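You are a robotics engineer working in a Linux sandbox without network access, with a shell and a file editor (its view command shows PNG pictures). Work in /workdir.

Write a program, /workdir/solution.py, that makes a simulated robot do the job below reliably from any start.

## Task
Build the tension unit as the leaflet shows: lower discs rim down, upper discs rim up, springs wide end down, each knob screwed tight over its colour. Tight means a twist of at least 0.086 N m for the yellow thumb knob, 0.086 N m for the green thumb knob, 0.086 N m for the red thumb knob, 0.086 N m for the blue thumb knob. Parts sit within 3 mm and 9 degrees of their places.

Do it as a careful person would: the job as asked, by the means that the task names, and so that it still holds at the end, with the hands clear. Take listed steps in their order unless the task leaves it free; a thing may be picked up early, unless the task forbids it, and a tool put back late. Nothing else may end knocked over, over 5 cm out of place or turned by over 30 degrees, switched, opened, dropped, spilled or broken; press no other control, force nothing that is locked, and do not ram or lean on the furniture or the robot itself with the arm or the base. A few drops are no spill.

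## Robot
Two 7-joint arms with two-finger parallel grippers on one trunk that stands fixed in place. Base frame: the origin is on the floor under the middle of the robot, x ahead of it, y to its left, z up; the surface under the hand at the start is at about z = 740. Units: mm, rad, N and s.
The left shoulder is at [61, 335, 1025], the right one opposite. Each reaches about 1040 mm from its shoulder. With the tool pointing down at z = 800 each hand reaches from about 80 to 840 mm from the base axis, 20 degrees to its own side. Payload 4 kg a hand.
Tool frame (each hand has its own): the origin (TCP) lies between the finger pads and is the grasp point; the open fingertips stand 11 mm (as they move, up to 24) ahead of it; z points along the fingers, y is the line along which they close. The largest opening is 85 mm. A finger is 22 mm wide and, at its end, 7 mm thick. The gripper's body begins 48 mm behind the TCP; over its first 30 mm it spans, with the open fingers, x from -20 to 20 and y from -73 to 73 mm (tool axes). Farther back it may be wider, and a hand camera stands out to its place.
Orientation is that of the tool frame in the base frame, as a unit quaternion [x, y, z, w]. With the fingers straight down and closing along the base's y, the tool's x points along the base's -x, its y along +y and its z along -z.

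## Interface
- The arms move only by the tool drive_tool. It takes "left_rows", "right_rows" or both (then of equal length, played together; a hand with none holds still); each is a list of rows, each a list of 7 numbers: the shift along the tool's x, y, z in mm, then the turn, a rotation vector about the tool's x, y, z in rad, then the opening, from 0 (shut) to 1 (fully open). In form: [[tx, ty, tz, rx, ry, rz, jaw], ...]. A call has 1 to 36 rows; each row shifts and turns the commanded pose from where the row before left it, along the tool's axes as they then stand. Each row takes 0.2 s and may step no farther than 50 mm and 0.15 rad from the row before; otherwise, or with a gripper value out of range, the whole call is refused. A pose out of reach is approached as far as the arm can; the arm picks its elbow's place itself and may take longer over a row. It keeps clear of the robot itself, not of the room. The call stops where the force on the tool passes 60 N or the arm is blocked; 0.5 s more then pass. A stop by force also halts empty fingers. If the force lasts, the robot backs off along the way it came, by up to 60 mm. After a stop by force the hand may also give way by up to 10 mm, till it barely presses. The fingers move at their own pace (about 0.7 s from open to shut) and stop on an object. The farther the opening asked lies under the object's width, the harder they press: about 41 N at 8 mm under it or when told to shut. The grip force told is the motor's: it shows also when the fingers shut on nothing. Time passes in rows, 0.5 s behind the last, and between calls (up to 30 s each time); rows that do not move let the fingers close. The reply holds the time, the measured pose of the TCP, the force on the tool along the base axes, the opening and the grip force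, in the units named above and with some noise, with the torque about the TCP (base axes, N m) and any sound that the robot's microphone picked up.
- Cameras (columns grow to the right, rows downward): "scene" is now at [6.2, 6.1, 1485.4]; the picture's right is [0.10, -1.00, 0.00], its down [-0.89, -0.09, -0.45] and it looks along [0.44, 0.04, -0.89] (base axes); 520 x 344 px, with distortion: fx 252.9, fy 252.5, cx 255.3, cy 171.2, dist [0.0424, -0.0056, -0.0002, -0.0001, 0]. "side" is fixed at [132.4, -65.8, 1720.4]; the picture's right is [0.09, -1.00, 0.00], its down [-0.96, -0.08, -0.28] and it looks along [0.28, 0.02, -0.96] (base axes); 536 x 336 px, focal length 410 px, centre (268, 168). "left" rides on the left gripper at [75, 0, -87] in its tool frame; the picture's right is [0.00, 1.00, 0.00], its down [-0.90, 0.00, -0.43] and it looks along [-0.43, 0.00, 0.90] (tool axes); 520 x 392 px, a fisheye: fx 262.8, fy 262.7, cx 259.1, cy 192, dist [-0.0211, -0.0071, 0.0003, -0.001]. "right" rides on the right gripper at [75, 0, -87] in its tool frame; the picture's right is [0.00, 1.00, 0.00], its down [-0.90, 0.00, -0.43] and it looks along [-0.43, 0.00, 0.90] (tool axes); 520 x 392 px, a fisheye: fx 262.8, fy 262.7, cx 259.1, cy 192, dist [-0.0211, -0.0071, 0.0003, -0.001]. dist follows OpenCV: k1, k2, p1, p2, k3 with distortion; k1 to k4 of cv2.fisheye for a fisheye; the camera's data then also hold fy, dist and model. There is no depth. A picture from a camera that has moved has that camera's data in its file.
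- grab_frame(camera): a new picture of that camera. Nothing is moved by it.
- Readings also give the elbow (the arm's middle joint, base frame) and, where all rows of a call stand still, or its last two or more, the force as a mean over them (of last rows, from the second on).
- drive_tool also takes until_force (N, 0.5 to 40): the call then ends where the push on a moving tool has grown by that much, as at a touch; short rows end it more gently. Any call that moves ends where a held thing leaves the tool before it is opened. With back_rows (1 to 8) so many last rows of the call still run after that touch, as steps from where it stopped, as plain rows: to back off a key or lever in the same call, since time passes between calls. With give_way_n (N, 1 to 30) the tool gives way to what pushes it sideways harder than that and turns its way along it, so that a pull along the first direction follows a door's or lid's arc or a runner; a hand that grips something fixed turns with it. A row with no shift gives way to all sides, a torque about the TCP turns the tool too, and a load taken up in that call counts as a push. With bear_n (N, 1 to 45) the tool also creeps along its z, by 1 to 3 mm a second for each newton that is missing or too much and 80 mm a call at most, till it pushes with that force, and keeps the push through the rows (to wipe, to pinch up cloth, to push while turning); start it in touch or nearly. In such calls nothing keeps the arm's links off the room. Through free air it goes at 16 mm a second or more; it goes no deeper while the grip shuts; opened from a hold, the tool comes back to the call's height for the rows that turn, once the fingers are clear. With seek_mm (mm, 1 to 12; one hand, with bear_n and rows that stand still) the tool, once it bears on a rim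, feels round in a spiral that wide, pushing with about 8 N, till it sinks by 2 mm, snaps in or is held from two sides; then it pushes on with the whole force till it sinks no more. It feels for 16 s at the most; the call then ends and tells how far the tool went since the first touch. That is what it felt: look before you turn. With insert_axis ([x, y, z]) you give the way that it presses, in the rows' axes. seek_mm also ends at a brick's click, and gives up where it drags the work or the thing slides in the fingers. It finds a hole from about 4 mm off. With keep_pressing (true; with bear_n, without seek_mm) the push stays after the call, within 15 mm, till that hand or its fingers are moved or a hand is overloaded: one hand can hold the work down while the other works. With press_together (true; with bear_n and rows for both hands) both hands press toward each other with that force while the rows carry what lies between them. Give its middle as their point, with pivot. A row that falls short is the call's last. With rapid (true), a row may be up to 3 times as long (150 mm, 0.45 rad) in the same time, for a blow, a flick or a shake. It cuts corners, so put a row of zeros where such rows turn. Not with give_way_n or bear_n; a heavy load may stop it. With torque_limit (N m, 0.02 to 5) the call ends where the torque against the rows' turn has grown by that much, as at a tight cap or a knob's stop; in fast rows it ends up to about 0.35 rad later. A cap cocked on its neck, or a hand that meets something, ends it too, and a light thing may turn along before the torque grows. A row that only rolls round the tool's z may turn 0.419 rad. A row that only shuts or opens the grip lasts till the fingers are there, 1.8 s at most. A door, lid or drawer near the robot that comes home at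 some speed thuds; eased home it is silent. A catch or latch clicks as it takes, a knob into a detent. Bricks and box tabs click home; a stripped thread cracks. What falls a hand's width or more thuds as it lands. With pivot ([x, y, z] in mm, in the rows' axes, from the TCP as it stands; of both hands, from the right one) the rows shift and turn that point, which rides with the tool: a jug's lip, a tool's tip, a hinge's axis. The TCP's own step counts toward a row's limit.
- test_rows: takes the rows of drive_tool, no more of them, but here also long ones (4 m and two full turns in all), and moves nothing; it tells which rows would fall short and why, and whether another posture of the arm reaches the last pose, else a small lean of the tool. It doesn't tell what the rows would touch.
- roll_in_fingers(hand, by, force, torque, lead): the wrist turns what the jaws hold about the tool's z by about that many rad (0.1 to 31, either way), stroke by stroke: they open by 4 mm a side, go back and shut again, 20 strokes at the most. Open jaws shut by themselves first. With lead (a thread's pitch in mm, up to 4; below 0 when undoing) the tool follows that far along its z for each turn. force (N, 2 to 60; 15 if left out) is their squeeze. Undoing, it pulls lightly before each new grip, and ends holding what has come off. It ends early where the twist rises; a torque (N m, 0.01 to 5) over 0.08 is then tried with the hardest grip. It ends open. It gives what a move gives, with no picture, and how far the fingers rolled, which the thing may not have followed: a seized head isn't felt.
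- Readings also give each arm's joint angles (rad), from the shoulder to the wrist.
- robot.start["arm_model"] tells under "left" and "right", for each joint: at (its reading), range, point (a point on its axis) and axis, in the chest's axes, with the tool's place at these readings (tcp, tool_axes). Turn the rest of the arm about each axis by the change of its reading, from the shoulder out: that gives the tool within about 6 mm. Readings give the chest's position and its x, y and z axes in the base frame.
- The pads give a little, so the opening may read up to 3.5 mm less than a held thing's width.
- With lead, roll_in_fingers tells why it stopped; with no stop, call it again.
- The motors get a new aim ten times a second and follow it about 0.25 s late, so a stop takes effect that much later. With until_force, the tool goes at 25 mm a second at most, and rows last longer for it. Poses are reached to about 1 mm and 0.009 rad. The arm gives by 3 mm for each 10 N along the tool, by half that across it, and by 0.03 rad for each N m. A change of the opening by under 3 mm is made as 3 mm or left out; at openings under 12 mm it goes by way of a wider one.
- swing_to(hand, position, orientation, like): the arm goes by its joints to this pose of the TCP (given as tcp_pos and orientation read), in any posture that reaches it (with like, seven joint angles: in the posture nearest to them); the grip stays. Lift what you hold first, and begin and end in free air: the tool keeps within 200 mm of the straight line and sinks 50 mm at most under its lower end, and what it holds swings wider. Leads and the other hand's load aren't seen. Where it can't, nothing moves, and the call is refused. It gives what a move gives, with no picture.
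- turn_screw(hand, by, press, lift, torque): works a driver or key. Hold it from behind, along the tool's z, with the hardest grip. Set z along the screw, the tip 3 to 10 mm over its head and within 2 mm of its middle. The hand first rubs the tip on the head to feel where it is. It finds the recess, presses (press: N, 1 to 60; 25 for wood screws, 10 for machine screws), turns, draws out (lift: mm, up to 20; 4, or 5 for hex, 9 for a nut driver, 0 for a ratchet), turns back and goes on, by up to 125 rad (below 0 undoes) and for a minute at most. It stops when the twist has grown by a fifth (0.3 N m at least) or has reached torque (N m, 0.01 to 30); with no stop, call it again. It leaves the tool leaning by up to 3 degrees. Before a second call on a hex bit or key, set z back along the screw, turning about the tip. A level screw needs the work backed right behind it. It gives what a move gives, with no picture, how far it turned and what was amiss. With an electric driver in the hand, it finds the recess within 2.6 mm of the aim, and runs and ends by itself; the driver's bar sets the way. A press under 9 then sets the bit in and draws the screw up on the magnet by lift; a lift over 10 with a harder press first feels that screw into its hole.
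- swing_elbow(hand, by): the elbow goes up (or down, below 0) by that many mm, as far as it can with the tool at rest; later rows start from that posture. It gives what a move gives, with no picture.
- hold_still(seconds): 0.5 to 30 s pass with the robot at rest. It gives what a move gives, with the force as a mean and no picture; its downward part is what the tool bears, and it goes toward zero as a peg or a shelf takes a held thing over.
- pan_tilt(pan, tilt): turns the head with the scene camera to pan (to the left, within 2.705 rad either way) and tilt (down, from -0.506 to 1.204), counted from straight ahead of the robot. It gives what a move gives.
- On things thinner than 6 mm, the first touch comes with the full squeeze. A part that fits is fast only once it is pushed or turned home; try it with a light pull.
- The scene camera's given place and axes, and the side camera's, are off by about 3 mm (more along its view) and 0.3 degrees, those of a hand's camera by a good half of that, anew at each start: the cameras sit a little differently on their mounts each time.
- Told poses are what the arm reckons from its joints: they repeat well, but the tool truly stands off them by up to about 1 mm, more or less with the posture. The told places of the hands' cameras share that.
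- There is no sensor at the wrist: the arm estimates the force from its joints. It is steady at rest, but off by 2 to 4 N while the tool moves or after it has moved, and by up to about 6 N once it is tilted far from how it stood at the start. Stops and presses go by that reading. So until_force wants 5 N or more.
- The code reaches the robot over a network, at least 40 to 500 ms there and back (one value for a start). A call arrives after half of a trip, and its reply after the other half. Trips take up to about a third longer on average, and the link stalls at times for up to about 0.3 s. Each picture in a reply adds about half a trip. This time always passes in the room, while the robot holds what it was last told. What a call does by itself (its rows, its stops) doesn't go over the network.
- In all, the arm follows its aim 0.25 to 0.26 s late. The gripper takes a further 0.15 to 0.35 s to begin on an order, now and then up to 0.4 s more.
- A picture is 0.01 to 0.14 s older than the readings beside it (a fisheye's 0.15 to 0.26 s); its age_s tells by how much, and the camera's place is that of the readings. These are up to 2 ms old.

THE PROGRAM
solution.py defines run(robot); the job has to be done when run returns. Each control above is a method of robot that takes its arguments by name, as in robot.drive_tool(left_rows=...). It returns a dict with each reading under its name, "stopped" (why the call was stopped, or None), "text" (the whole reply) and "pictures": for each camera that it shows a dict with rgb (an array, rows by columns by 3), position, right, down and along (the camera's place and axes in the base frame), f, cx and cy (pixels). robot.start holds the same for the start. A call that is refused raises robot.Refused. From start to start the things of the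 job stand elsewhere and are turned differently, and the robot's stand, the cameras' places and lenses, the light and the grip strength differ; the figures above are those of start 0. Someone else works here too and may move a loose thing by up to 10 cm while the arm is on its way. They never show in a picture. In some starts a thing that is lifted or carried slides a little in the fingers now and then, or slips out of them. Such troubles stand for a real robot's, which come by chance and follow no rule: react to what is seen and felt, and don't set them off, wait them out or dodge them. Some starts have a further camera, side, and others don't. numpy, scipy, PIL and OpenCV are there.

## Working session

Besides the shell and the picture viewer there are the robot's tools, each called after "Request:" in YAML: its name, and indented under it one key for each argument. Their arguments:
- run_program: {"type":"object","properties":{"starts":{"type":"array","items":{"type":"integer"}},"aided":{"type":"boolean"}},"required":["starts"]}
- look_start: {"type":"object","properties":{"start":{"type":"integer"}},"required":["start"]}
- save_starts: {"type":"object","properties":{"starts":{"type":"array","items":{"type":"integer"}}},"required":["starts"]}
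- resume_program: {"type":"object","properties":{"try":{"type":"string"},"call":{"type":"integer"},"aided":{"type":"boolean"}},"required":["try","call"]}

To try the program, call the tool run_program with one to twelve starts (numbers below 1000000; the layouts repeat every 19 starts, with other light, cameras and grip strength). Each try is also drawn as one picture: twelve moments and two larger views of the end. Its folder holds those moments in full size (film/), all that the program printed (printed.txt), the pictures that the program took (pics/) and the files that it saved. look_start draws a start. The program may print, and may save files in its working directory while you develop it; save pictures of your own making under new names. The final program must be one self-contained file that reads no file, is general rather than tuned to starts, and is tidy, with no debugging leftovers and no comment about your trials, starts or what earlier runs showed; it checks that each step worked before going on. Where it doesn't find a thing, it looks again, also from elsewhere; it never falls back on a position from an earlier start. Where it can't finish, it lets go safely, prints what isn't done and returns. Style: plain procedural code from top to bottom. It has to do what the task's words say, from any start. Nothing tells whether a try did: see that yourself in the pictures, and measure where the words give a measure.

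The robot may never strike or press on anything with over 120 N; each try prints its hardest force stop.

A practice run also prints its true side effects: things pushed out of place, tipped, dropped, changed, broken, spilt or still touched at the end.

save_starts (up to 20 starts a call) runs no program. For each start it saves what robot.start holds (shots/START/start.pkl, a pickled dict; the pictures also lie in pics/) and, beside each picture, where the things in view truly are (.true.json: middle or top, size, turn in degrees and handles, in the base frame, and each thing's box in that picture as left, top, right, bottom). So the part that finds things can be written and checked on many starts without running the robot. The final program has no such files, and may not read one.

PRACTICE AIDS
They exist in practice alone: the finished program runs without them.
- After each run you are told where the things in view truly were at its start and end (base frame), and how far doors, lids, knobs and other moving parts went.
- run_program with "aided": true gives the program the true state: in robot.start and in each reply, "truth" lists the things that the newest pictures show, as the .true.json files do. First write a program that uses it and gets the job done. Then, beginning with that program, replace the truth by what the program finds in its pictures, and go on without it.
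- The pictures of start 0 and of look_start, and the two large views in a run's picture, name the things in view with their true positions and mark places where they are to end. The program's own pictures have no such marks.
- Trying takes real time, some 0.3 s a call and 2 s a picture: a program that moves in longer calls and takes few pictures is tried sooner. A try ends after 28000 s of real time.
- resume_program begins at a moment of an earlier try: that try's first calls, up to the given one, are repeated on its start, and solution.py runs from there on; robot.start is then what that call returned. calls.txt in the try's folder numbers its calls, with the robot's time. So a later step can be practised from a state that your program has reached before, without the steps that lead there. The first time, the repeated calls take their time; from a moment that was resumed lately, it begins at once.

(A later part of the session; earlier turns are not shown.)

```bash
cd /workdir; ls; wc -l src/*.py; cat src/a_head.py src/b_cam.py src/c_move.py src/d_base.py
```

```text
dev
ev.sh
lg.sh
mk.sh
pics
runs
shots
solution.py
src
start0
tr.py
v
   63 src/a_head.py
   75 src/b_cam.py
  182 src/c_move.py
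   74 src/d_base.py
   47 src/e_colour.py
   68 src/f_find.py
  120 src/g_fit.py
  180 src/h_survey.py
  164 src/i_plan.py
  225 src/j_act.py
   89 src/k_main.py
 1287 total
"""Builds the thread tension unit: eyelet bar, lower discs, upper discs, springs, thumb knobs.

Lengths are in mm and angles in rad, in the robot's base frame. A hand pose is the array
(x, y, z, yaw, lean x, lean y): the downward tool is turned by yaw about the vertical, then
its fingers are swung along the level vector lean.
"""
from types import SimpleNamespace

import cv2
import numpy as np
from scipy.optimize import least_squares
from scipy.spatial.transform import Rotation

# The robot.
HANDS = ('left', 'right')
SIDE = {'left': 1, 'right': -1}
SHOULDER = {'left': np.array([61., 333., 1025.]), 'right': np.array([61., -333., 1025.])}
UPPER_ARM, FOREARM = 420.8, 314.3
WRIST = 309.5           # from the TCP back to the wrist's centre
REACH = 722.            # from the shoulder to the wrist's centre, with some bend left
TIP = 24.               # the nearly shut fingertips stand this far ahead of the TCP
FULL_OPENING = 85.
STEEP = .45             # a hand that leans farther needs a posture of the arm that suits it
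SET_DOWN_PITCH = -1.3, .6
CAMERA = np.array([75., 0., -87.])
CAMERA_AXES = np.array([[0., 1., 0.], [-.9, 0., -.43], [-.43, 0., .9]])
DOWN = np.diag([-1., 1., -1.])
UP = np.array([0., 0., 1.])

# The unit; heights are above the table.
NOMINAL_TABLE = 740.
TRAY, ON_PEG, PLATE, POST_TOP = 8., 20., 28., 64.5
POST_PITCH, RING_RADIUS, PINS_BEHIND = 52., 19.4, 29.
BAR_LENGTH, BAR_HOLE = 190., 52.
THREAD_PITCH, THREAD_TURNS = 1., 6.
TWIST = .14             # N m, with a margin over what counts as tight
TAPER = .12             # of the springs and knobs
HOVER = 90.             # at this height the gripper and its load clear everything on the table
CELL = 2.               # of the maps of the table

# Per shape: its width and height, how far past its middle the fingertips reach, and the opening
# with which they come. A profile lists radii along the axis, from the wide end to the narrow one.
SHAPES = {
    'bar': SimpleNamespace(width=12., height=10., depth=3., jaw=26.),
    'disc': SimpleNamespace(width=24.6, height=5., depth=6., jaw=36., profile=((12.3, -1), (12.3, 1))),
    'spring': SimpleNamespace(width=15., height=18., depth=7., jaw=27., profile=((7., -8.7), (5., 8.7))),
    'knob': SimpleNamespace(width=25., height=18., depth=6.5, jaw=38., profile=((12.75, -9), (10.5, 9)))}
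KNOBS = ('yellow', 'green', 'red', 'blue')
SHAPES.update({colour: SHAPES['knob'] for colour in KNOBS})
HUES = {'table': (-.155, -.1), 'bench': (-.11, .14), 'wood': (.21, -.34), 'metal': (.02, 0.),
        'yellow': (.08, -.74), 'green': (-.46, -.34), 'red': (.7, -.06), 'blue': (-.25, .42)}

# Where the hands take pictures: (ahead of the base, toward their own side, height, roll, pitch).
CLOSE_STATIONS = [(-5, -15, 115, 2.2, 0), (0, 45, 150, 1., 0), (-15, 0, 115, .2, .35)]
PLATE_STATIONS = [(50, 75, 135, .3, 0), (20, 0, 135, .3, 0), (50, -75, 135, .5, 0)]
WIDE_STATIONS = {'left': [(0, 40, 240, .2, 0), (-20, 200, 240, .2, 0), (-110, 280, 240, .2, 0), (-110, 60, 240, .2, 0)],
                 'right': [(-100, 60, 240, .2, 0), (5, 240, 240, .2, 0), (-90, 220, 240, .2, 0)]}


class Failed(Exception):
    """A step did not work."""


# ---------------------------------------------------------------- cameras

def make_view(picture, mount=np.zeros(6)):
    """A picture with its camera; mount corrects the told place by a shift and a turn."""
    u, _, vt = np.linalg.svd(np.array([picture['right'], picture['down'], picture['along']], float))
    axes = u @ vt
    return SimpleNamespace(
        rgb=np.asarray(picture['rgb'], np.float32),
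        origin=np.array(picture['position'], float) + mount[:3] @ axes,
        axes=Rotation.from_rotvec(mount[3:]).as_matrix() @ axes,
        focal=np.array([picture['f'], picture.get('fy', picture['f'])]),
        centre=np.array([picture['cx'], picture['cy']]),
        dist=np.array(picture.get('dist', np.zeros(5)), float),
        fisheye=picture.get('model') == 'fisheye')


def project(view, points):
    """The pixels at which points appear."""
    q = (np.asarray(points, float) - view.origin) @ view.axes.T
    radius = np.hypot(q[..., 0], q[..., 1]) + 1e-9
    angle = np.minimum(np.arctan2(radius, q[..., 2]), 1.45)
    r = angle if view.fisheye else np.tan(np.minimum(angle, 1.1))
    k = view.dist
    bend = 1 + r ** 2 * (k[0] + r ** 2 * (k[1] + view.fisheye * r ** 2 * (k[2] + r ** 2 * k[3])))
    return view.centre + view.focal * q[..., :2] * (r * bend / radius)[..., None]


def rays(view, pixels):
    """The directions in which a hand camera's pixels look."""
    xy = (np.asarray(pixels, float) - view.centre) / view.focal
    radius = np.hypot(xy[..., 0], xy[..., 1]) + 1e-12
    t, k = radius, view.dist
    for _ in range(6):
        t = radius / (1 + t ** 2 * (k[0] + t ** 2 * (k[1] + t ** 2 * (k[2] + t ** 2 * k[3]))))
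    return np.concatenate([xy * (np.sin(t) / radius)[..., None], np.cos(t)[..., None]], -1) @ view.axes


def on_level(view, pixels, z):
    """Where the rays of pixels meet the level z."""
    d = rays(view, pixels)
    return view.origin + d * ((z - view.origin[2]) / d[..., 2])[..., None]


def sample(image, pixels):
    """An image's values at a two-dimensional array of pixels; 0 outside of it."""
    pixels = np.asarray(pixels, np.float32)
    return cv2.remap(image, pixels[..., 0], pixels[..., 1], cv2.INTER_LINEAR)


def level_grid(low, high, z, cell):
    """Points on the level z, with x along the rows and y along the columns."""
    x, y = np.meshgrid(np.arange(low[0], high[0], cell), np.arange(low[1], high[1], cell), indexing='ij')
    return np.stack([x, y, np.full_like(x, z)], -1)


def heading(angle):
    return np.stack([np.cos(angle), np.sin(angle), np.zeros_like(angle)], -1)


def ring_kernel(inner, outer, cell):
    n = int(outer / cell) + 1
    radius = np.hypot(*np.mgrid[-n:n + 1, -n:n + 1]) * cell
    kernel = ((radius >= inner) & (radius <= outer)).astype(np.float32)
    return kernel / kernel.sum()


def morph(image, operation, radius):
    """A morphological operation with a round kernel whose radius is in pixels."""
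    return cv2.morphologyEx(image, operation, np.uint8(ring_kernel(0, radius, 1) > 0))


def saturation(rgb):
    return 1 - rgb.min(-1) / (rgb.max(-1) + 1e-3)


# ---------------------------------------------------------------- arms

def swing(lean):
    return Rotation.from_rotvec([lean[1], -lean[0], 0]).as_matrix()


def tool_axes(pose):
    c, s = np.cos(pose[3]), np.sin(pose[3])
    return swing(pose[4:]) @ [[c, -s, 0], [s, c, 0], [0, 0, 1]] @ DOWN


def make_pose(point, yaw, pitch=0.):
    """A pose whose fingers are swung away from the hand camera's side by pitch."""
    return np.array([*point, yaw, pitch * np.cos(yaw), pitch * np.sin(yaw)], float)


def shifted(pose, by):
    return pose + [*by, 0, 0, 0]


def at_height(pose, z):
    return shifted(pose, (z - pose[2]) * UP)


def azimuth(hand, point):
    return np.arctan2(point[1] - SHOULDER[hand][1], point[0] - SHOULDER[hand][0])


def wrist_yaw(hand, point, roll):
    """The yaw with the wrist rolled that far (0 to 2 pi) from the end of its range."""
    return azimuth(hand, point) + SIDE[hand] * roll


def stretch(hand, pose):
    """How far the wrist's centre is from the shoulder."""
    return np.linalg.norm(pose[:3] - WRIST * tool_axes(pose)[:, 2] - SHOULDER[hand])


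def within_reach(hand, pose):
    """The pose, leant outward until the arm reaches it; past a modest lean it is drawn in."""
    outward = heading(azimuth(hand, pose))
    while stretch(hand, pose) > REACH:
        pose = pose + (np.r_[0, 0, 0, 0, .02 * outward[:2]] if pose[4:] @ outward[:2] < .3 else np.r_[-5 * outward, 0, 0, 0])
    return pose


def measured(job, hand):
    """The TCP's place and axes as last read."""
    return (np.array(job.reading[hand + '_tcp_pos'], float),
            Rotation.from_quat(job.reading[hand + '_orientation']).as_matrix())


def opening(job, hand):
    return job.reading[hand + '_opening']


def last_joint(job, hand):
    """The wrist's roll, counted clockwise from above."""
    return SIDE[hand] * job.reading[hand + '_joint angles'][6]


def assume_commanded(job, hand, place, axes):
    """Notes the pose from which a hand's next rows start."""
    arm = job.arms[hand]
    arm.place, arm.axes = place, axes
    fingers = axes[:, 2]
    lean = fingers[:2] / np.sinc(np.arccos(np.clip(-fingers[2], -1, 1)) / np.pi)
    across = swing(lean).T @ axes[:, 1]
    rough = wrist_yaw(hand, place, 2.8) - last_joint(job, hand)
    yaw = rough + (np.arctan2(-across[0], across[1]) - rough + np.pi) % (2 * np.pi) - np.pi
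    arm.pose = np.r_[place, yaw, lean]


def drive(job, hand, rows, **options):
    """Plays rows of six numbers with the present jaw; returns why they stopped, if they did."""
    arm = job.arms[hand]
    place, axes = arm.place, arm.axes
    rows = [[float(v) for v in row] + [arm.jaw / FULL_OPENING] for row in rows]
    for first in range(0, len(rows), 36):
        job.reading = job.robot.drive_tool(**{hand + '_rows': rows[first:first + 36]}, **options)
        if job.reading['stopped'] or 'bear_n' in options:
            assume_commanded(job, hand, *measured(job, hand))
            return job.reading['stopped']
    for row in rows:
        place, axes = place + axes @ row[:3], axes @ Rotation.from_rotvec(row[3:6]).as_matrix()
    assume_commanded(job, hand, place, axes)
    return None


def rows_through(arm, poses, step, turn):
    """Rows along straight lines through poses, with a still row at each corner."""
    rows, place, axes = [], arm.place, arm.axes
    for start, goal in zip([arm.pose, *poses], poses):
        change = goal - start
        count = int(np.ceil(max(np.linalg.norm(change[:3]) / step, np.linalg.norm(change[3:]) / turn)))
        if count or goal is poses[-1]:
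            for pose in np.linspace(start, goal, max(count, 1) + 1)[1:]:
                turned = tool_axes(pose)
                rows.append([*(pose[:3] - place) @ axes, *Rotation.from_matrix(axes.T @ turned).as_rotvec()])
                place, axes = pose[:3], turned
            rows.append([0] * 6)
    return rows[:-1]


def move(job, hand, *poses, jaw=None, step=45., rest=0, **options):
    """Moves through poses; returns whether the last one was reached."""
    arm = job.arms[hand]
    if jaw is not None:
        arm.jaw = jaw
    if drive(job, hand, rows_through(arm, poses, step, .125) + [[0] * 6] * rest, **options):
        return False
    place, axes = measured(job, hand)
    slack, turn = place - arm.place, Rotation.from_matrix(axes @ arm.axes.T).as_rotvec()
    reached = np.linalg.norm(slack) < 4 and np.linalg.norm(turn) < .04
    if np.linalg.norm(job.reading[hand + '_wrist_force']) < 7:
        trust = .35 if reached else 1.
        assume_commanded(job, hand, arm.place + trust * slack, Rotation.from_rotvec(trust * turn).as_matrix() @ arm.axes)
    if reached:
        arm.pose = poses[-1]
    return reached


def set_jaw(job, hand, width):
    arm = job.arms[hand]
    arm.jaw, pose = width, arm.pose
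    drive(job, hand, [[0] * 6])
    arm.pose = pose


def gripper_points(width):
    """Points on the outside of the fingers, the body, the wrist and the camera, in the tool's frame."""
    half = width / 2
    slices = ((11, half + 1, TIP), (11, half + 7, TIP), (11, half + 10, 5), (13, half + 22, -15),
              (18, half + 36, -32), (20, 73, -48), (36, 55, -85))
    points = [(x * sx, y * sy, z) for x, y, z in slices for sx in (-1, 0, 1) for sy in (-1, 1)]
    points += [48 * spoke + z * UP for spoke in heading(np.arange(8) * np.pi / 4) for z in (-140, -200, -260, -320)]
    points += [CAMERA + [x, y, z] for x, z in ((-18, 8), (20, 8), (30, -25)) for y in (-25, 25)]
    return np.array(points)


def lowest(pose):
    """The level of the gripper's lowest point."""
    return pose[2] + (gripper_points(40) @ tool_axes(pose)[2]).min()


def over(job, pose):
    """The pose, raised if need be so that the gripper clears everything on the table."""
    return shifted(pose, max(job.table + HOVER - lowest(pose), 0) * UP)


def way_to(job, hand, goal):
    """Poses that lead over everything to above a goal, and round the leaflets behind the base."""
    start, goal = over(job, job.arms[hand].pose), over(job, goal)
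    way = [start, goal]
    if np.linalg.norm(goal[:2] - start[:2]) > 80 or abs(goal[3] - start[3]) > .5:
        way[1:1] = [shifted(pose, [min(job.base[0] + 5 - pose[0], 0), 0, 0]) for pose in way]
    if np.linalg.norm(start[4:]) + np.linalg.norm(goal[4:]) > .5:
        way.insert(len(way) // 2, over(job, (way[len(way) // 2 - 1] + way[len(way) // 2]) / 2))
    return [within_reach(hand, pose) for pose in way]


def travel(job, hand, goal, **options):
    return move(job, hand, *way_to(job, hand, goal), **options)


def park(job, hand):
    """Lifts a hand and takes it to its own side, out of the other one's way."""
    place = np.array([290., SIDE[hand] * 590., job.table + 270])
    if np.linalg.norm(job.arms[hand].pose[:3] - place) > 20:
        travel(job, hand, make_pose(place, wrist_yaw(hand, place, .6)))


def change_to(job, hand):
    """Makes a hand the working one."""
    job.hand = hand
    park(job, 'left' if hand == 'right' else 'right')


def take_picture(job, hand):
    return job.robot.grab_frame(camera=hand)['pictures'][hand]


# ---------------------------------------------------------------- the base

def post_places(base):
    """The four rings' centres from the base's (x, y, z, yaw), leftmost first."""
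    return base[:3] + np.outer([1.5, .5, -.5, -1.5], POST_PITCH * heading(base[3] + np.pi / 2))


def spot_base(view):
    """The best match of four coloured rings in a row on white: its score and (x, y, z, yaw)."""
    cell = 2.
    grid = level_grid((250, -350), (860, 560), NOMINAL_TABLE + PLATE, cell)
    brightness = view.rgb.min(-1)
    low, high = np.percentile(brightness, [88, 97])
    white = np.median(view.rgb[(brightness >= low) & (brightness <= high)], 0)
    top = sample(view.rgb, project(view, grid)) / white
    colourful = saturation(top) * (top.max(-1) > .2)
    pale = np.minimum(top.min(-1), .8) * (colourful < .25)
    ring = (cv2.filter2D(np.minimum(colourful, .6), -1, ring_kernel(9, 17, cell))
            + cv2.filter2D(pale, -1, ring_kernel(22, 29, cell)))
    best = 0, None
    for yaw in np.radians(np.arange(-40, 41, 2)):
        row = np.min([cv2.warpAffine(ring, np.float32([[1, 0, -dy], [0, 1, -dx]]), ring.shape[::-1])
                      for dx, dy, _ in post_places(np.array([0, 0, 0, yaw])) / cell], 0)
        if row.max() > best[0]:
            best = row.max(), np.r_[grid[np.unravel_index(row.argmax(), row.shape)], yaw]
    return best


def ring_edges(view, base, span):
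    """Pixels on the rings' outlines, found within span of where base puts them, and their rings."""
    spokes = heading(np.linspace(0, 2 * np.pi, 60, endpoint=False))
    radii = RING_RADIUS + np.arange(-span, span + .1, .2)
    pixels, rings = [], []
    for index, centre in enumerate(post_places(base)):
        rgb = sample(view.rgb, project(view, centre + spokes[:, None] * radii[:, None]))
        inner, outer = rgb[:, :4].mean(1), rgb[:, -4:].mean(1)
        clean = (saturation(inner) > saturation(outer) + .2) & (outer.min(1) > inner.min(1) + 40)
        paleness = rgb.min(-1)
        share = (paleness - inner.min(1)[:, None]) / (outer.min(1) - inner.min(1) + 1e-3)[:, None]
        edge = radii[-1] + .1 - .2 * np.clip(share, -.1, 1.1).sum(1)
        pixels.append(project(view, centre + spokes * edge[:, None])[clean])
        rings += [index] * clean.sum()
    return np.concatenate(pixels), np.array(rings, int)


def tempered(residuals, scale):
    """Residuals whose squares count ever less beyond scale, so that outliers do little harm."""
    return np.sign(residuals) * scale * np.sqrt(np.log1p((residuals / scale) ** 2))


def fit_base(pictures, base):
    """The base's pose and the camera's mounting error that explain the rings in all pictures."""
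    x = np.r_[base, np.zeros(7)]
    for span in (7, 4, 3, 3):
        edges = [ring_edges(make_view(picture, x[4:10]), x[:4], span) for picture in pictures]
        if sum(len(rings) > 100 for _, rings in edges) < 3:
            raise Failed('the rings of the base are not seen')

        def gaps(x):
            return np.concatenate([
                np.linalg.norm(on_level(make_view({**picture, 'rgb': 0}, x[4:10]), pixels, x[2])
                               - post_places(x[:4])[rings], axis=1) - RING_RADIUS - x[10]
                for picture, (pixels, rings) in zip(pictures, edges)])

        def misfit(x):
            return np.r_[tempered(gaps(x), span / 6) / 2.2, x[4:7] / [1.5, 1.5, 3.5], x[7:10] / .0035,
                         tempered(x[2] - NOMINAL_TABLE - PLATE, 1.) / .7]

        x = least_squares(misfit, x, x_scale=[1, 1, 1, .01, 1, 1, 1, .01, .01, .01, 1]).x
    if np.median(abs(gaps(x))) > .6:
        raise Failed('the rings of the base do not fit')
    return x[:4], x[4:10]
```

```bash
cd /workdir; cat src/e_colour.py src/f_find.py src/g_fit.py src/h_survey.py
```

```text
# ---------------------------------------------------------------- colours

def chroma(rgb):
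    """Red and blue against green, on a scale that does not depend on the exposure."""
    logs = np.log(rgb + 4)
    return logs[..., ::2] - logs[..., 1:2]


def colour_cast(views, base):
    """How far a camera shows the bare table before the base from its usual hue."""
    strip = level_grid(base[:2] - [190, 150], base[:2] + [-60, 150], base[2] - PLATE, 4)
    hues = np.concatenate([chroma(sample(view.rgb, project(view, strip))).reshape(-1, 2) for view in views])
    return np.median(hues[hues[:, 0] < -.02], 0) - HUES['table']


def past_fingers(view, width):
    """The pixels of a hand camera that show neither the gripper nor the rim of the lens."""
    pixels = np.moveaxis(np.indices(view.rgb.shape[1::-1]), 0, -1).swapaxes(0, 1)
    local = rays(view, pixels) @ view.axes.T
    direction = local @ CAMERA_AXES
    x, y, _ = np.moveaxis(CAMERA + direction * ((TIP - CAMERA[2]) / np.maximum(direction[..., 2:], .01)), -1, 0)
    return ((x > 14) | ((abs(y) < width / 2 - 2) & (x > -45))) & (local[..., 2] > .47)


def dark_coils(light):
    """A map of small patches that are darker than their surroundings and, unlike shadows, sharply drawn."""
    logs = np.log(light + 4)
    dark = np.clip((morph(logs, cv2.MORPH_CLOSE, 14) - logs - .18) / .2, 0, 1)
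    sharp = np.clip((morph(logs, cv2.MORPH_GRADIENT, 1) - .12) / .1, 0, 1)
    return morph(morph(np.minimum(dark, sharp), cv2.MORPH_CLOSE, 6), cv2.MORPH_OPEN, 2.3)


def classify(view, cast, width):
    """Adds maps of how much each pixel looks like each material; glaring white counts as metal."""
    rgb = cv2.GaussianBlur(view.rgb, (0, 0), .6)
    hue = (chroma(rgb) - cast) * np.clip((250 - rgb.min(-1, keepdims=True)) / 50, 0, 1)
    gaps = np.array([np.linalg.norm(hue - usual, axis=-1) for usual in HUES.values()], np.float32)
    shares = np.exp((gaps.min(0) - gaps) / .04)
    seen = past_fingers(view, width).astype(np.float32)
    maps = dict(zip(HUES, seen * shares / shares.sum(0)))
    maps['table'] += maps.pop('bench')
    view.maps = {**maps, 'floor': maps['table'] + maps['wood'], 'seen': seen, 'light': rgb.mean(-1),
                 'spring': seen * dark_coils(rgb.mean(-1)),
                 'disc': morph(morph(maps['metal'], cv2.MORPH_OPEN, 2), cv2.MORPH_CLOSE, 7)}
    return view


# ---------------------------------------------------------------- finding parts

def top_view(views, grid, name):
    """A map's values at the points of a grid, as a mean in which near views count most."""
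    total, weights = 0, 1e-9
    for view in views:
        pixels = project(view, grid)
        weight = (sample(view.maps['seen'], pixels) > .99) * (200 / np.linalg.norm(grid - view.origin, axis=-1)) ** 6
        total, weights = total + weight * sample(view.maps[name], pixels), weights + weight
    return (total / weights).astype(np.float32)


def ring_mean(image, inner, outer):
    return cv2.filter2D(image, -1, ring_kernel(inner, outer, CELL))


def spot_round(views, kind, low, high, table):
    """Likely places of a kind of round part between two corners: its material with bare floor round it."""
    grid = level_grid(low, high, table + (19 if kind == 'disc' else 12), CELL)
    inner, outer, clear = {'disc': (6, 10.5, 16), 'spring': (0, 4.5, 10.5)}.get(kind, (0, 9, 17))
    floor, wood, metal, seen = (top_view(views, grid, name) for name in ('floor', 'wood', 'metal', 'seen'))
    material = metal if kind == 'disc' else top_view(views, grid, kind)
    around = ring_mean(seen, clear, clear + 5) + .05
    score = ring_mean(material, inner, outer) * ring_mean(floor, clear, clear + 5) / np.maximum(around, .6)
    if kind == 'spring':
        score *= np.minimum(ring_mean(metal + floor - wood, 0, 6.5) / .6, 1)
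    peaks = (score == cv2.dilate(score, np.ones((11, 11)))) & (score > {'disc': .62, 'spring': .7}.get(kind, .5))
    wood = ring_mean(wood, clear, clear + 5) / around
    return [SimpleNamespace(kind=kind, place=grid[i, j], axis=None, score=score[i, j], wood=wood[i, j])
            for i, j in np.argwhere(peaks)]


def spot_bar(views, low, high, table):
    """The likeliest place of the bar between two corners: a strip of metal with bare floor on both sides."""
    grid = level_grid(np.subtract(low, 100), np.add(high, 100), table + SHAPES['bar'].height, CELL)
    metal, floor, seen = (top_view(views, grid, name) for name in ('metal', 'floor', 'seen'))
    offsets = np.moveaxis(np.mgrid[-55:56, -55:56], 0, -1) * CELL
    best = SimpleNamespace(score=0)
    for yaw in np.radians(np.arange(0, 180, 3)):
        along, across = abs(offsets @ heading(yaw)[:2]), abs(offsets @ heading(yaw + np.pi / 2)[:2])
        strip = (along < BAR_LENGTH / 2 - 3) & (across < 4.5)
        border = (along < BAR_LENGTH / 2 + 14) & (across < 16) & ((along > BAR_LENGTH / 2 + 4) | (across > 11))
        strip, border = (mask.astype(np.float32) / mask.sum() for mask in (strip, border))
        score = cv2.filter2D(metal + .6 * (1 - seen), -1, strip) * cv2.filter2D(floor + .6 * (1 - seen), -1, border)
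        score = score[50:-50, 50:-50]
        if score.max() > best.score:
            place = grid[50:, 50:][np.unravel_index(score.argmax(), score.shape)] - UP * SHAPES['bar'].height / 2
            best = SimpleNamespace(kind='bar', place=place, axis=None, yaw=yaw, score=score.max(), wood=0)
    return [best] if best.score > .55 else []


def spot(job, views, kind, low, high):
    """Likely places of a kind of loose part between two corners."""
    found = spot_bar(views, low, high, job.table) if kind == 'bar' else spot_round(views, kind, low, high, job.table)
    return [part for part in found if job.top[cells_of(job, part.place)]
            and not any(apart(part, other) < 22 for other in job.foreign)]


def cells_of(job, points):
    """The indices of points in the maps of the table."""
    cells = np.clip(np.round((points[..., :2] - job.grid[0, 0, :2]) / CELL), 0, np.array(job.grid.shape[:2]) - 1)
    return tuple(cells.astype(int).T)


def apart(part, other):
    return np.linalg.norm(part.place[:2] - other.place[:2])


def outline_points(kind, centre, axis):
    """Points on the circles that bound a round part."""
    across = np.linalg.svd(axis[None])[2][1:]
    spokes = heading(np.linspace(0, 2 * np.pi, 20, endpoint=False))[:, :2] @ across
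    return np.concatenate([centre + along * axis + radius * spokes for radius, along in SHAPES[kind].profile])


def fit_outline(views, part, table):
    """The centre and axis with which a round part best covers its material in the views, and the misfit."""
    normals = heading(np.linspace(0, 2 * np.pi, 24, endpoint=False))[:, :2].T
    supports = table + np.array([0] * int(part.wood < .6) + [TRAY] * int(part.wood > .15))
    may_lean = part.wood > .1 and (part.kind != 'disc' or part.wood < .45)
    windows = []
    for view in views:
        size = (18 if part.kind == 'spring' else 24) * view.focal[0] / np.linalg.norm(part.place - view.origin)
        steps = np.arange(-size, size, 1.5)
        pixels = np.stack(np.meshgrid(steps, steps), -1) + project(view, part.place)
        seen = sample(view.maps['seen'], pixels) > .99
        windows.append((view, pixels[seen] @ normals, sample(view.maps[part.kind], pixels)[seen]))

    def misfit(x, turn):
        axis = turn @ swing(x[3:5]) @ UP
        points = outline_points(part.kind, x[:3], axis)
        gaps = [np.clip(.5 + x[5] - (reach - (project(view, points) @ normals).max(0)).max(1) / 2, 0, 1) - share
                for view, reach, share in windows]
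        afloat = min(points[:, 2].min() - supports, key=abs)
        on_peg = part.kind == 'disc' and part.wood > .15 and afloat > 0
        leaning = x[3:5] if abs(turn[2, 2]) > .5 else [axis[2] - turn[2, 2]]
        return np.concatenate(gaps + [[x[5], 0 if on_peg else afloat], np.divide(leaning, .2 if may_lean else .04)])

    lying = (np.pi / 2 + TAPER) * heading(np.arange(8) * np.pi / 4)
    fits = []
    for turn in map(swing, [[0, 0]] if part.kind == 'disc' else [[0, 0], [np.pi, 0], *lying]):
        for support in supports:
            z = support - outline_points(part.kind, np.zeros(3), turn @ UP)[:, 2].min()
            fit = least_squares(misfit, np.r_[part.place[:2], z, 0, 0, 0], args=(turn,), x_scale=[1, 1, 1, .1, .1, .3],
                                ftol=1e-3, max_nfev=20)
            fits.append((fit.cost, fit.x[:3], turn @ swing(fit.x[3:5]) @ UP))
    print('   costs', [(round(float(c), 1), round(float(a[2]), 2), round(p[2])) for c, p, a in sorted(fits, key=lambda f: f[0])[:5]])
    cost, centre, axis = min(fits, key=lambda fit: fit[0] * (1 if fit[2][2] > .9 else 1.2))
    return centre, axis, 2 * cost / (sum(share.sum() for _, _, share in windows) + 1)


def rim_contrast(views, centre, axis):
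    """How much brighter a disc's edge is than the band within it: a rim that stands up shows so."""
    spokes = (outline_points('disc', np.zeros(3), axis)[:20] + axis) / SHAPES['disc'].profile[0][0]
    rings = centre + spokes[:, None] * np.array([10., 10.5, 11.5, 12.])[:, None]
    blue = np.log(np.concatenate([sample(view.rgb, project(view, rings))[..., 2] for view in views]) + 4)
    return np.median(blue[:, 2:].mean(1) - blue[:, :2].mean(1))


def hub_height(views, centre, axis):
    """How far a disc's hole lies above its rim, along the axis."""
    heights = np.arange(-8, 12, .5)
    circle = outline_points('disc', np.zeros(3), axis)[:20] + axis
    hole = centre + heights[:, None, None] * axis + np.concatenate([share * circle for share in (.08, .16, .24, .3)])
    return heights[np.argmin(sum(sample(view.maps['metal'], project(view, hole)).mean(1) for view in views))]


def hole_light(views, centre, table):
    """How bright the floor shows through a lying disc's hole: under a dish with its rim down it is dark."""
    spokes = heading(np.linspace(0, 2 * np.pi, 24, endpoint=False))
    middles = level_grid(centre[:2] - 2.5, centre[:2] + 2.6, centre[2] + 3, .5).reshape(-1, 1, 3)
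    around = np.r_[centre[:2], table] + spokes[None] * 19
    return np.mean([sample(view.maps['light'], project(view, middles + 1.2 * spokes)).mean(1).min()
                    / np.median(sample(view.maps['light'], project(view, around))) for view in views])


def measure_round(views, part, table):
    """Sets a round part's place and axis from close views; returns whether it looks as it should."""
    place, axis, misfit = fit_outline(views, part, table)
    if abs(axis[2]) > np.cos(.25 if part.kind == 'disc' else .15):
        axis = np.sign(axis[2]) * UP
    if part.kind == 'disc' and axis[2] == 1:
        print('   rim', rim_contrast(views, place, axis), hub_height(views, place, axis), place[2], hole_light(views, place, table))
        if part.wood > .15 and place[2] > table + ON_PEG - 6:
            raised = hub_height(views, place, axis) - 7 * rim_contrast(views, place, axis) - (place[2] - table - ON_PEG)
            axis = UP if raised > 2.5 else -UP
            place[2] = table + ON_PEG - 1.5 * axis[2]
        else:
            axis = UP if hole_light(views, place, table) < .72 else -UP
            place += 1.8 * axis
    print('   fit', part.kind, place, axis, 'misfit %.3f' % misfit, 'moved', place - part.place)
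    part.place, part.axis = place, axis
    return misfit < .3 and table - 2 < place[2] < table + 55


def find_hole(view, place, yaw):
    """The pixel of the darkest dot on the bar near a place, and how dark it is."""
    along, across = np.meshgrid(np.arange(-16, 16.1, .25), np.arange(-8, 8.1, .25), indexing='ij')
    pixels = project(view, place + along[..., None] * heading(yaw) + across[..., None] * heading(yaw + np.pi / 2))
    light = cv2.GaussianBlur(sample(view.maps['light'], pixels), (0, 0), 4)
    flanks = np.minimum.reduce([np.roll(light, 22, 0), np.roll(light, -22, 0), np.roll(light, 17, 1), np.roll(light, -17, 1)])
    darkness = ((flanks - light) / (flanks + 10) * (sample(view.maps['seen'], pixels) > .99))[22:-22, 17:-17]
    index = np.unravel_index(darkness.argmax(), darkness.shape)
    return pixels[22:, 17:][index], darkness[index]


def measure_bar(views, part, table):
    """Sets the bar's place, yaw and upward axis from its two holes; returns whether they were seen."""
    holes = []
    for end in (-1, 1):
        guess = part.place + end * BAR_HOLE * heading(part.yaw) + UP * SHAPES['bar'].height / 2
        dots = [(view, *find_hole(view, guess, part.yaw)) for view in views]
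        print('   holes', [(round(float(d), 2), on_level(v, p, guess[2])) for v, p, d in dots])
        dots = [(view, pixel) for view, pixel, darkness in dots if darkness > .15]
        if not dots:
            return False
        holes.append(least_squares(lambda x: np.concatenate(
            [project(view, x) - pixel for view, pixel in dots] + [[(x[2] - guess[2]) / 20]]), guess).x)
    holes = np.array(holes)
    print('   bar', holes.ravel(), np.linalg.norm(holes[1] - holes[0]))
    along = holes[1] - holes[0]
    part.yaw = np.arctan2(along[1], along[0])
    slope = along[2] / np.linalg.norm(along)
    part.axis = UP if abs(slope) < .06 else UP * np.sqrt(1 - slope ** 2) - slope * heading(part.yaw)
    part.place = holes.mean(0) - part.axis * SHAPES['bar'].height / 2
    return abs(np.linalg.norm(along) - 2 * BAR_HOLE) < 3


# ---------------------------------------------------------------- looking over the table

def look(job, hand):
    arm = job.arms[hand]
    return classify(make_view(take_picture(job, hand), arm.mount), arm.cast, opening(job, hand))


def photograph(job, hand, stations):
    """Pictures from stations given as (ahead of the base, aside, height, roll, pitch)."""
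    pictures = []
    for ahead, aside, height, roll, pitch in stations:
        point = np.array([job.base[0] + ahead, job.base[1] + SIDE[hand] * aside, job.table + height])
        travel(job, hand, make_pose(point, wrist_yaw(hand, point, roll), pitch), jaw=FULL_OPENING, rest=1)
        pictures.append(take_picture(job, hand))
    return pictures


def find_base(job):
    """A first place for the base: from the pictures at the start, else by turning the head."""
    pictures = list(job.robot.start['pictures'].values())
    for pan in (.3, 0., .6, -.3, None):
        score, base = max((spot_base(make_view(picture)) for picture in pictures), key=lambda match: match[0])
        if score > 1:
            return base
        if pan is not None:
            job.robot.pan_tilt(pan=pan, tilt=1.)
            pictures = [take_picture(job, 'scene')]
    raise Failed('the base is not found')


def calibrate(job, hand):
    """Learns where this arm finds the base and its own camera; returns its views of the table."""
    change_to(job, hand)
    arm = job.arms[hand]
    pictures = photograph(job, hand, CLOSE_STATIONS + WIDE_STATIONS[hand])
    matches = sorted((spot_base(make_view(picture)) for picture in pictures[:4]), key=lambda match: -match[0])
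    arm.base, arm.mount = fit_base(pictures, np.median([base for _, base in matches[:3]], 0))
    print('CAL', hand, arm.base, np.degrees(arm.base[3]), arm.mount[:3], np.degrees(arm.mount[3:]))
    views = [make_view(picture, arm.mount) for picture in pictures]
    arm.cast = colour_cast(views, arm.base)
    return [classify(view, arm.cast, FULL_OPENING) for view in views]


def ring_colours(views, base):
    """The colour round each post, leftmost first."""
    rings = post_places(base)[:, None] + 14 * heading(np.linspace(0, 2 * np.pi, 24))
    shares = [top_view(views, rings, colour).mean(1) for colour in KNOBS]
    colours = [KNOBS[index] for index in np.argmax(shares, 0)]
    if len(set(colours)) < 4:
        raise Failed('the colours of the rings are not clear')
    return colours


def map_floor(job, views, centre, radius):
    """Notes, near a centre, where the views show the bare table, a tray or some thing."""
    seen, table = top_view(views, job.grid, 'seen'), top_view(views, job.grid, 'table')
    wood = top_view(views, job.grid + TRAY * UP, 'wood')
    fresh = (seen > .9) & (np.linalg.norm(job.grid[..., :2] - centre[:2], axis=-1) < radius)
    job.relief[fresh] = np.where(table > .35, 0, np.where(wood > .35, TRAY, 25))[fresh]


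def from_base(job, points):
    """How far points lie behind the row of posts, and along it from its middle."""
    offsets = points - job.base[:3]
    return offsets @ heading(job.base[3]), abs(offsets @ heading(job.base[3] + np.pi / 2))


def map_table_top(job):
    """The cells behind the table's front edge that the base and its feet leave free."""
    ahead, aside = from_base(job, job.grid)
    bare = morph(morph(np.uint8(job.relief == 0), cv2.MORPH_OPEN, 3), cv2.MORPH_CLOSE, 15)
    return (morph(np.maximum.accumulate(bare), cv2.MORPH_ERODE, 2) > 0) & ((abs(ahead) > 14) | (aside > 136))


def map_tall_things(job, views):
    """Heights of the base, of bulky things beside it and of the leaflets that lean back behind it."""
    ahead, aside = from_base(job, job.grid)
    covered = (job.relief > TRAY) & (np.max([top_view([view], job.grid, 'table') for view in views], 0) < .5)
    feet = cv2.morphologyEx(np.uint8(covered & (ahead > 55)), cv2.MORPH_OPEN, np.ones((7, 31)))
    tall = np.minimum(2.2 * CELL * np.maximum.accumulate(feet).cumsum(0), 270)
    bulky = morph(morph(np.uint8((job.relief > TRAY) & job.top), cv2.MORPH_CLOSE, 5), cv2.MORPH_OPEN, 10)
    tall = np.maximum(tall, HOVER * np.maximum(bulky * (aside > 280), aside > 410))
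    tall[(abs(ahead - 5) < 38) & (aside < 114)] = PLATE
    tall[(abs(ahead - PINS_BEHIND) < 7) & (aside < BAR_LENGTH / 2)] = PLATE + 20
    for post in post_places(job.base):
        tall[np.linalg.norm(job.grid[..., :2] - post[:2], axis=-1) < 13] = POST_TOP + 12
    return tall


def list_parts(job, views, kinds):
    corners = job.grid[0, 0], job.grid[-1, -1]
    return [part for kind in kinds for part in spot(job, views, kind, corners[0][:2], corners[1][:2])]


def survey(job):
    """Finds the base, the parts and what stands in the way; sets aside what only looks like a part."""
    job.base = find_base(job)
    views = []
    for hand in ('right', 'left'):
        views += calibrate(job, hand)
        job.base = job.arms[hand].base
    job.table = np.mean([arm.base[2] for arm in job.arms.values()]) - PLATE
    job.colours = ring_colours(views, job.base)
    job.grid = level_grid(job.base[:2] - [260, 420], job.base[:2] + [300, 480], job.table, CELL)
    job.relief = np.zeros(job.grid.shape[:2])
    map_floor(job, views, job.base, np.inf)
    job.top = map_table_top(job)
    job.tall = map_tall_things(job, views)
    job.parts = list_parts(job, views, ('bar', 'disc', 'spring') + KNOBS)
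    surplus = []
    for kind, count in (('disc', 8), ('spring', 4), *zip(KNOBS, [1] * 4)):
        alike = [part for part in job.parts if part.kind == kind]
        trayed = [part for part in alike if part.wood > .25 and count > 1]
        alike.sort(key=lambda part: min((apart(part, other) for other in trayed), default=0) / 100 - part.score)
        surplus += alike[count:]
    for part in surplus:
        forget(job, part)
    job.foreign = [thing for thing in surplus if all(apart(thing, part) > 30 for part in job.parts)]
    for part in job.parts: print('PART', part.kind, part.place, '%.2f' % part.score, '%.2f' % part.wood)
    for part in job.foreign: print('FOREIGN', part.kind, part.place, '%.2f' % part.score)


def look_from(job, hand, stations):
    arm = job.arms[hand]
    return [classify(make_view(picture, arm.mount), arm.cast, FULL_OPENING) for picture in photograph(job, hand, stations)]


def search(job, hand, kind, stations):
    """Looks over the table anew for a kind of part."""
    change_to(job, hand)
    views = look_from(job, hand, stations)
    map_floor(job, views, job.arms[hand].pose, 150)
    note(job, views[0], kind, list_parts(job, views, [kind]))


def odd_cells(job, views, base, kind):
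    """A grid on the plate and, where no stack hides it, how much each cell fails to show the bare plate."""
    cells = level_grid((-28, -102), (33 if kind == 'bar' else 19, 103), 2, CELL)
    grid = base[:3] + cells @ Rotation.from_rotvec(base[3] * UP).as_matrix().T

    def from_posts(points):
        return np.linalg.norm(points[..., :2] - post_places(base)[:, None, None, :2], axis=-1)

    odd, counts = 0, 0
    for view in views:
        rise = (view.origin - grid) / (view.origin - grid)[..., 2:]
        seen = np.all([from_posts(grid + height * rise).min(0) > (14.5 if height < 16 or kind in KNOBS else 9)
                       for height in range(0, 48, 5)], 0) & (top_view([view], grid, 'seen') > .9)
        light, metal = top_view([view], grid, 'light'), top_view([view], grid, 'metal')
        white = np.clip((light / np.percentile(light, 80) - .62) / .15, 0, 1) * metal
        radii = from_posts(grid)
        bare = white * (radii.min(0) > RING_RADIUS - 2) + sum(
            top_view([view], grid, colour) * (radius < RING_RADIUS + 2) for colour, radius in zip(job.colours, radii))
        odd, counts = odd + seen * (1 - np.minimum(bare, 1)), counts + seen
    return grid, odd / np.maximum(counts, 1)


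def spot_on_plate(job, hand, kind):
    """The place of a part that lies loose on the base's plate, or None."""
    grid, odd = odd_cells(job, look_from(job, hand, PLATE_STATIONS), job.arms[hand].base, kind)
    kernel = np.ones((4, 70)) / 280 if kind == 'bar' else ring_kernel(0, SHAPES[kind].width / 2, CELL)
    score = cv2.filter2D(odd, -1, kernel, borderType=cv2.BORDER_CONSTANT)
    print('   stray', score.max(), grid[np.unravel_index(score.argmax(), score.shape)])
    return grid[np.unravel_index(score.argmax(), score.shape)] if score.max() > .3 else None


def note(job, view, kind, found):
    """Adds the parts found, and drops known ones where the view shows bare floor."""
    known = [part for part in job.parts if part.kind == kind]
    job.parts += [part for part in found if all(apart(part, other) > 15 for other in known)]
    for part in known:
        bare = top_view([view], part.place + level_grid((-6, -6), (7, 7), 0, 3), 'floor').mean() > .9
        if bare and all(apart(part, other) > 15 for other in found):
            forget(job, part)


def forget(job, part):
    job.parts = [known for known in job.parts if known is not part]
```

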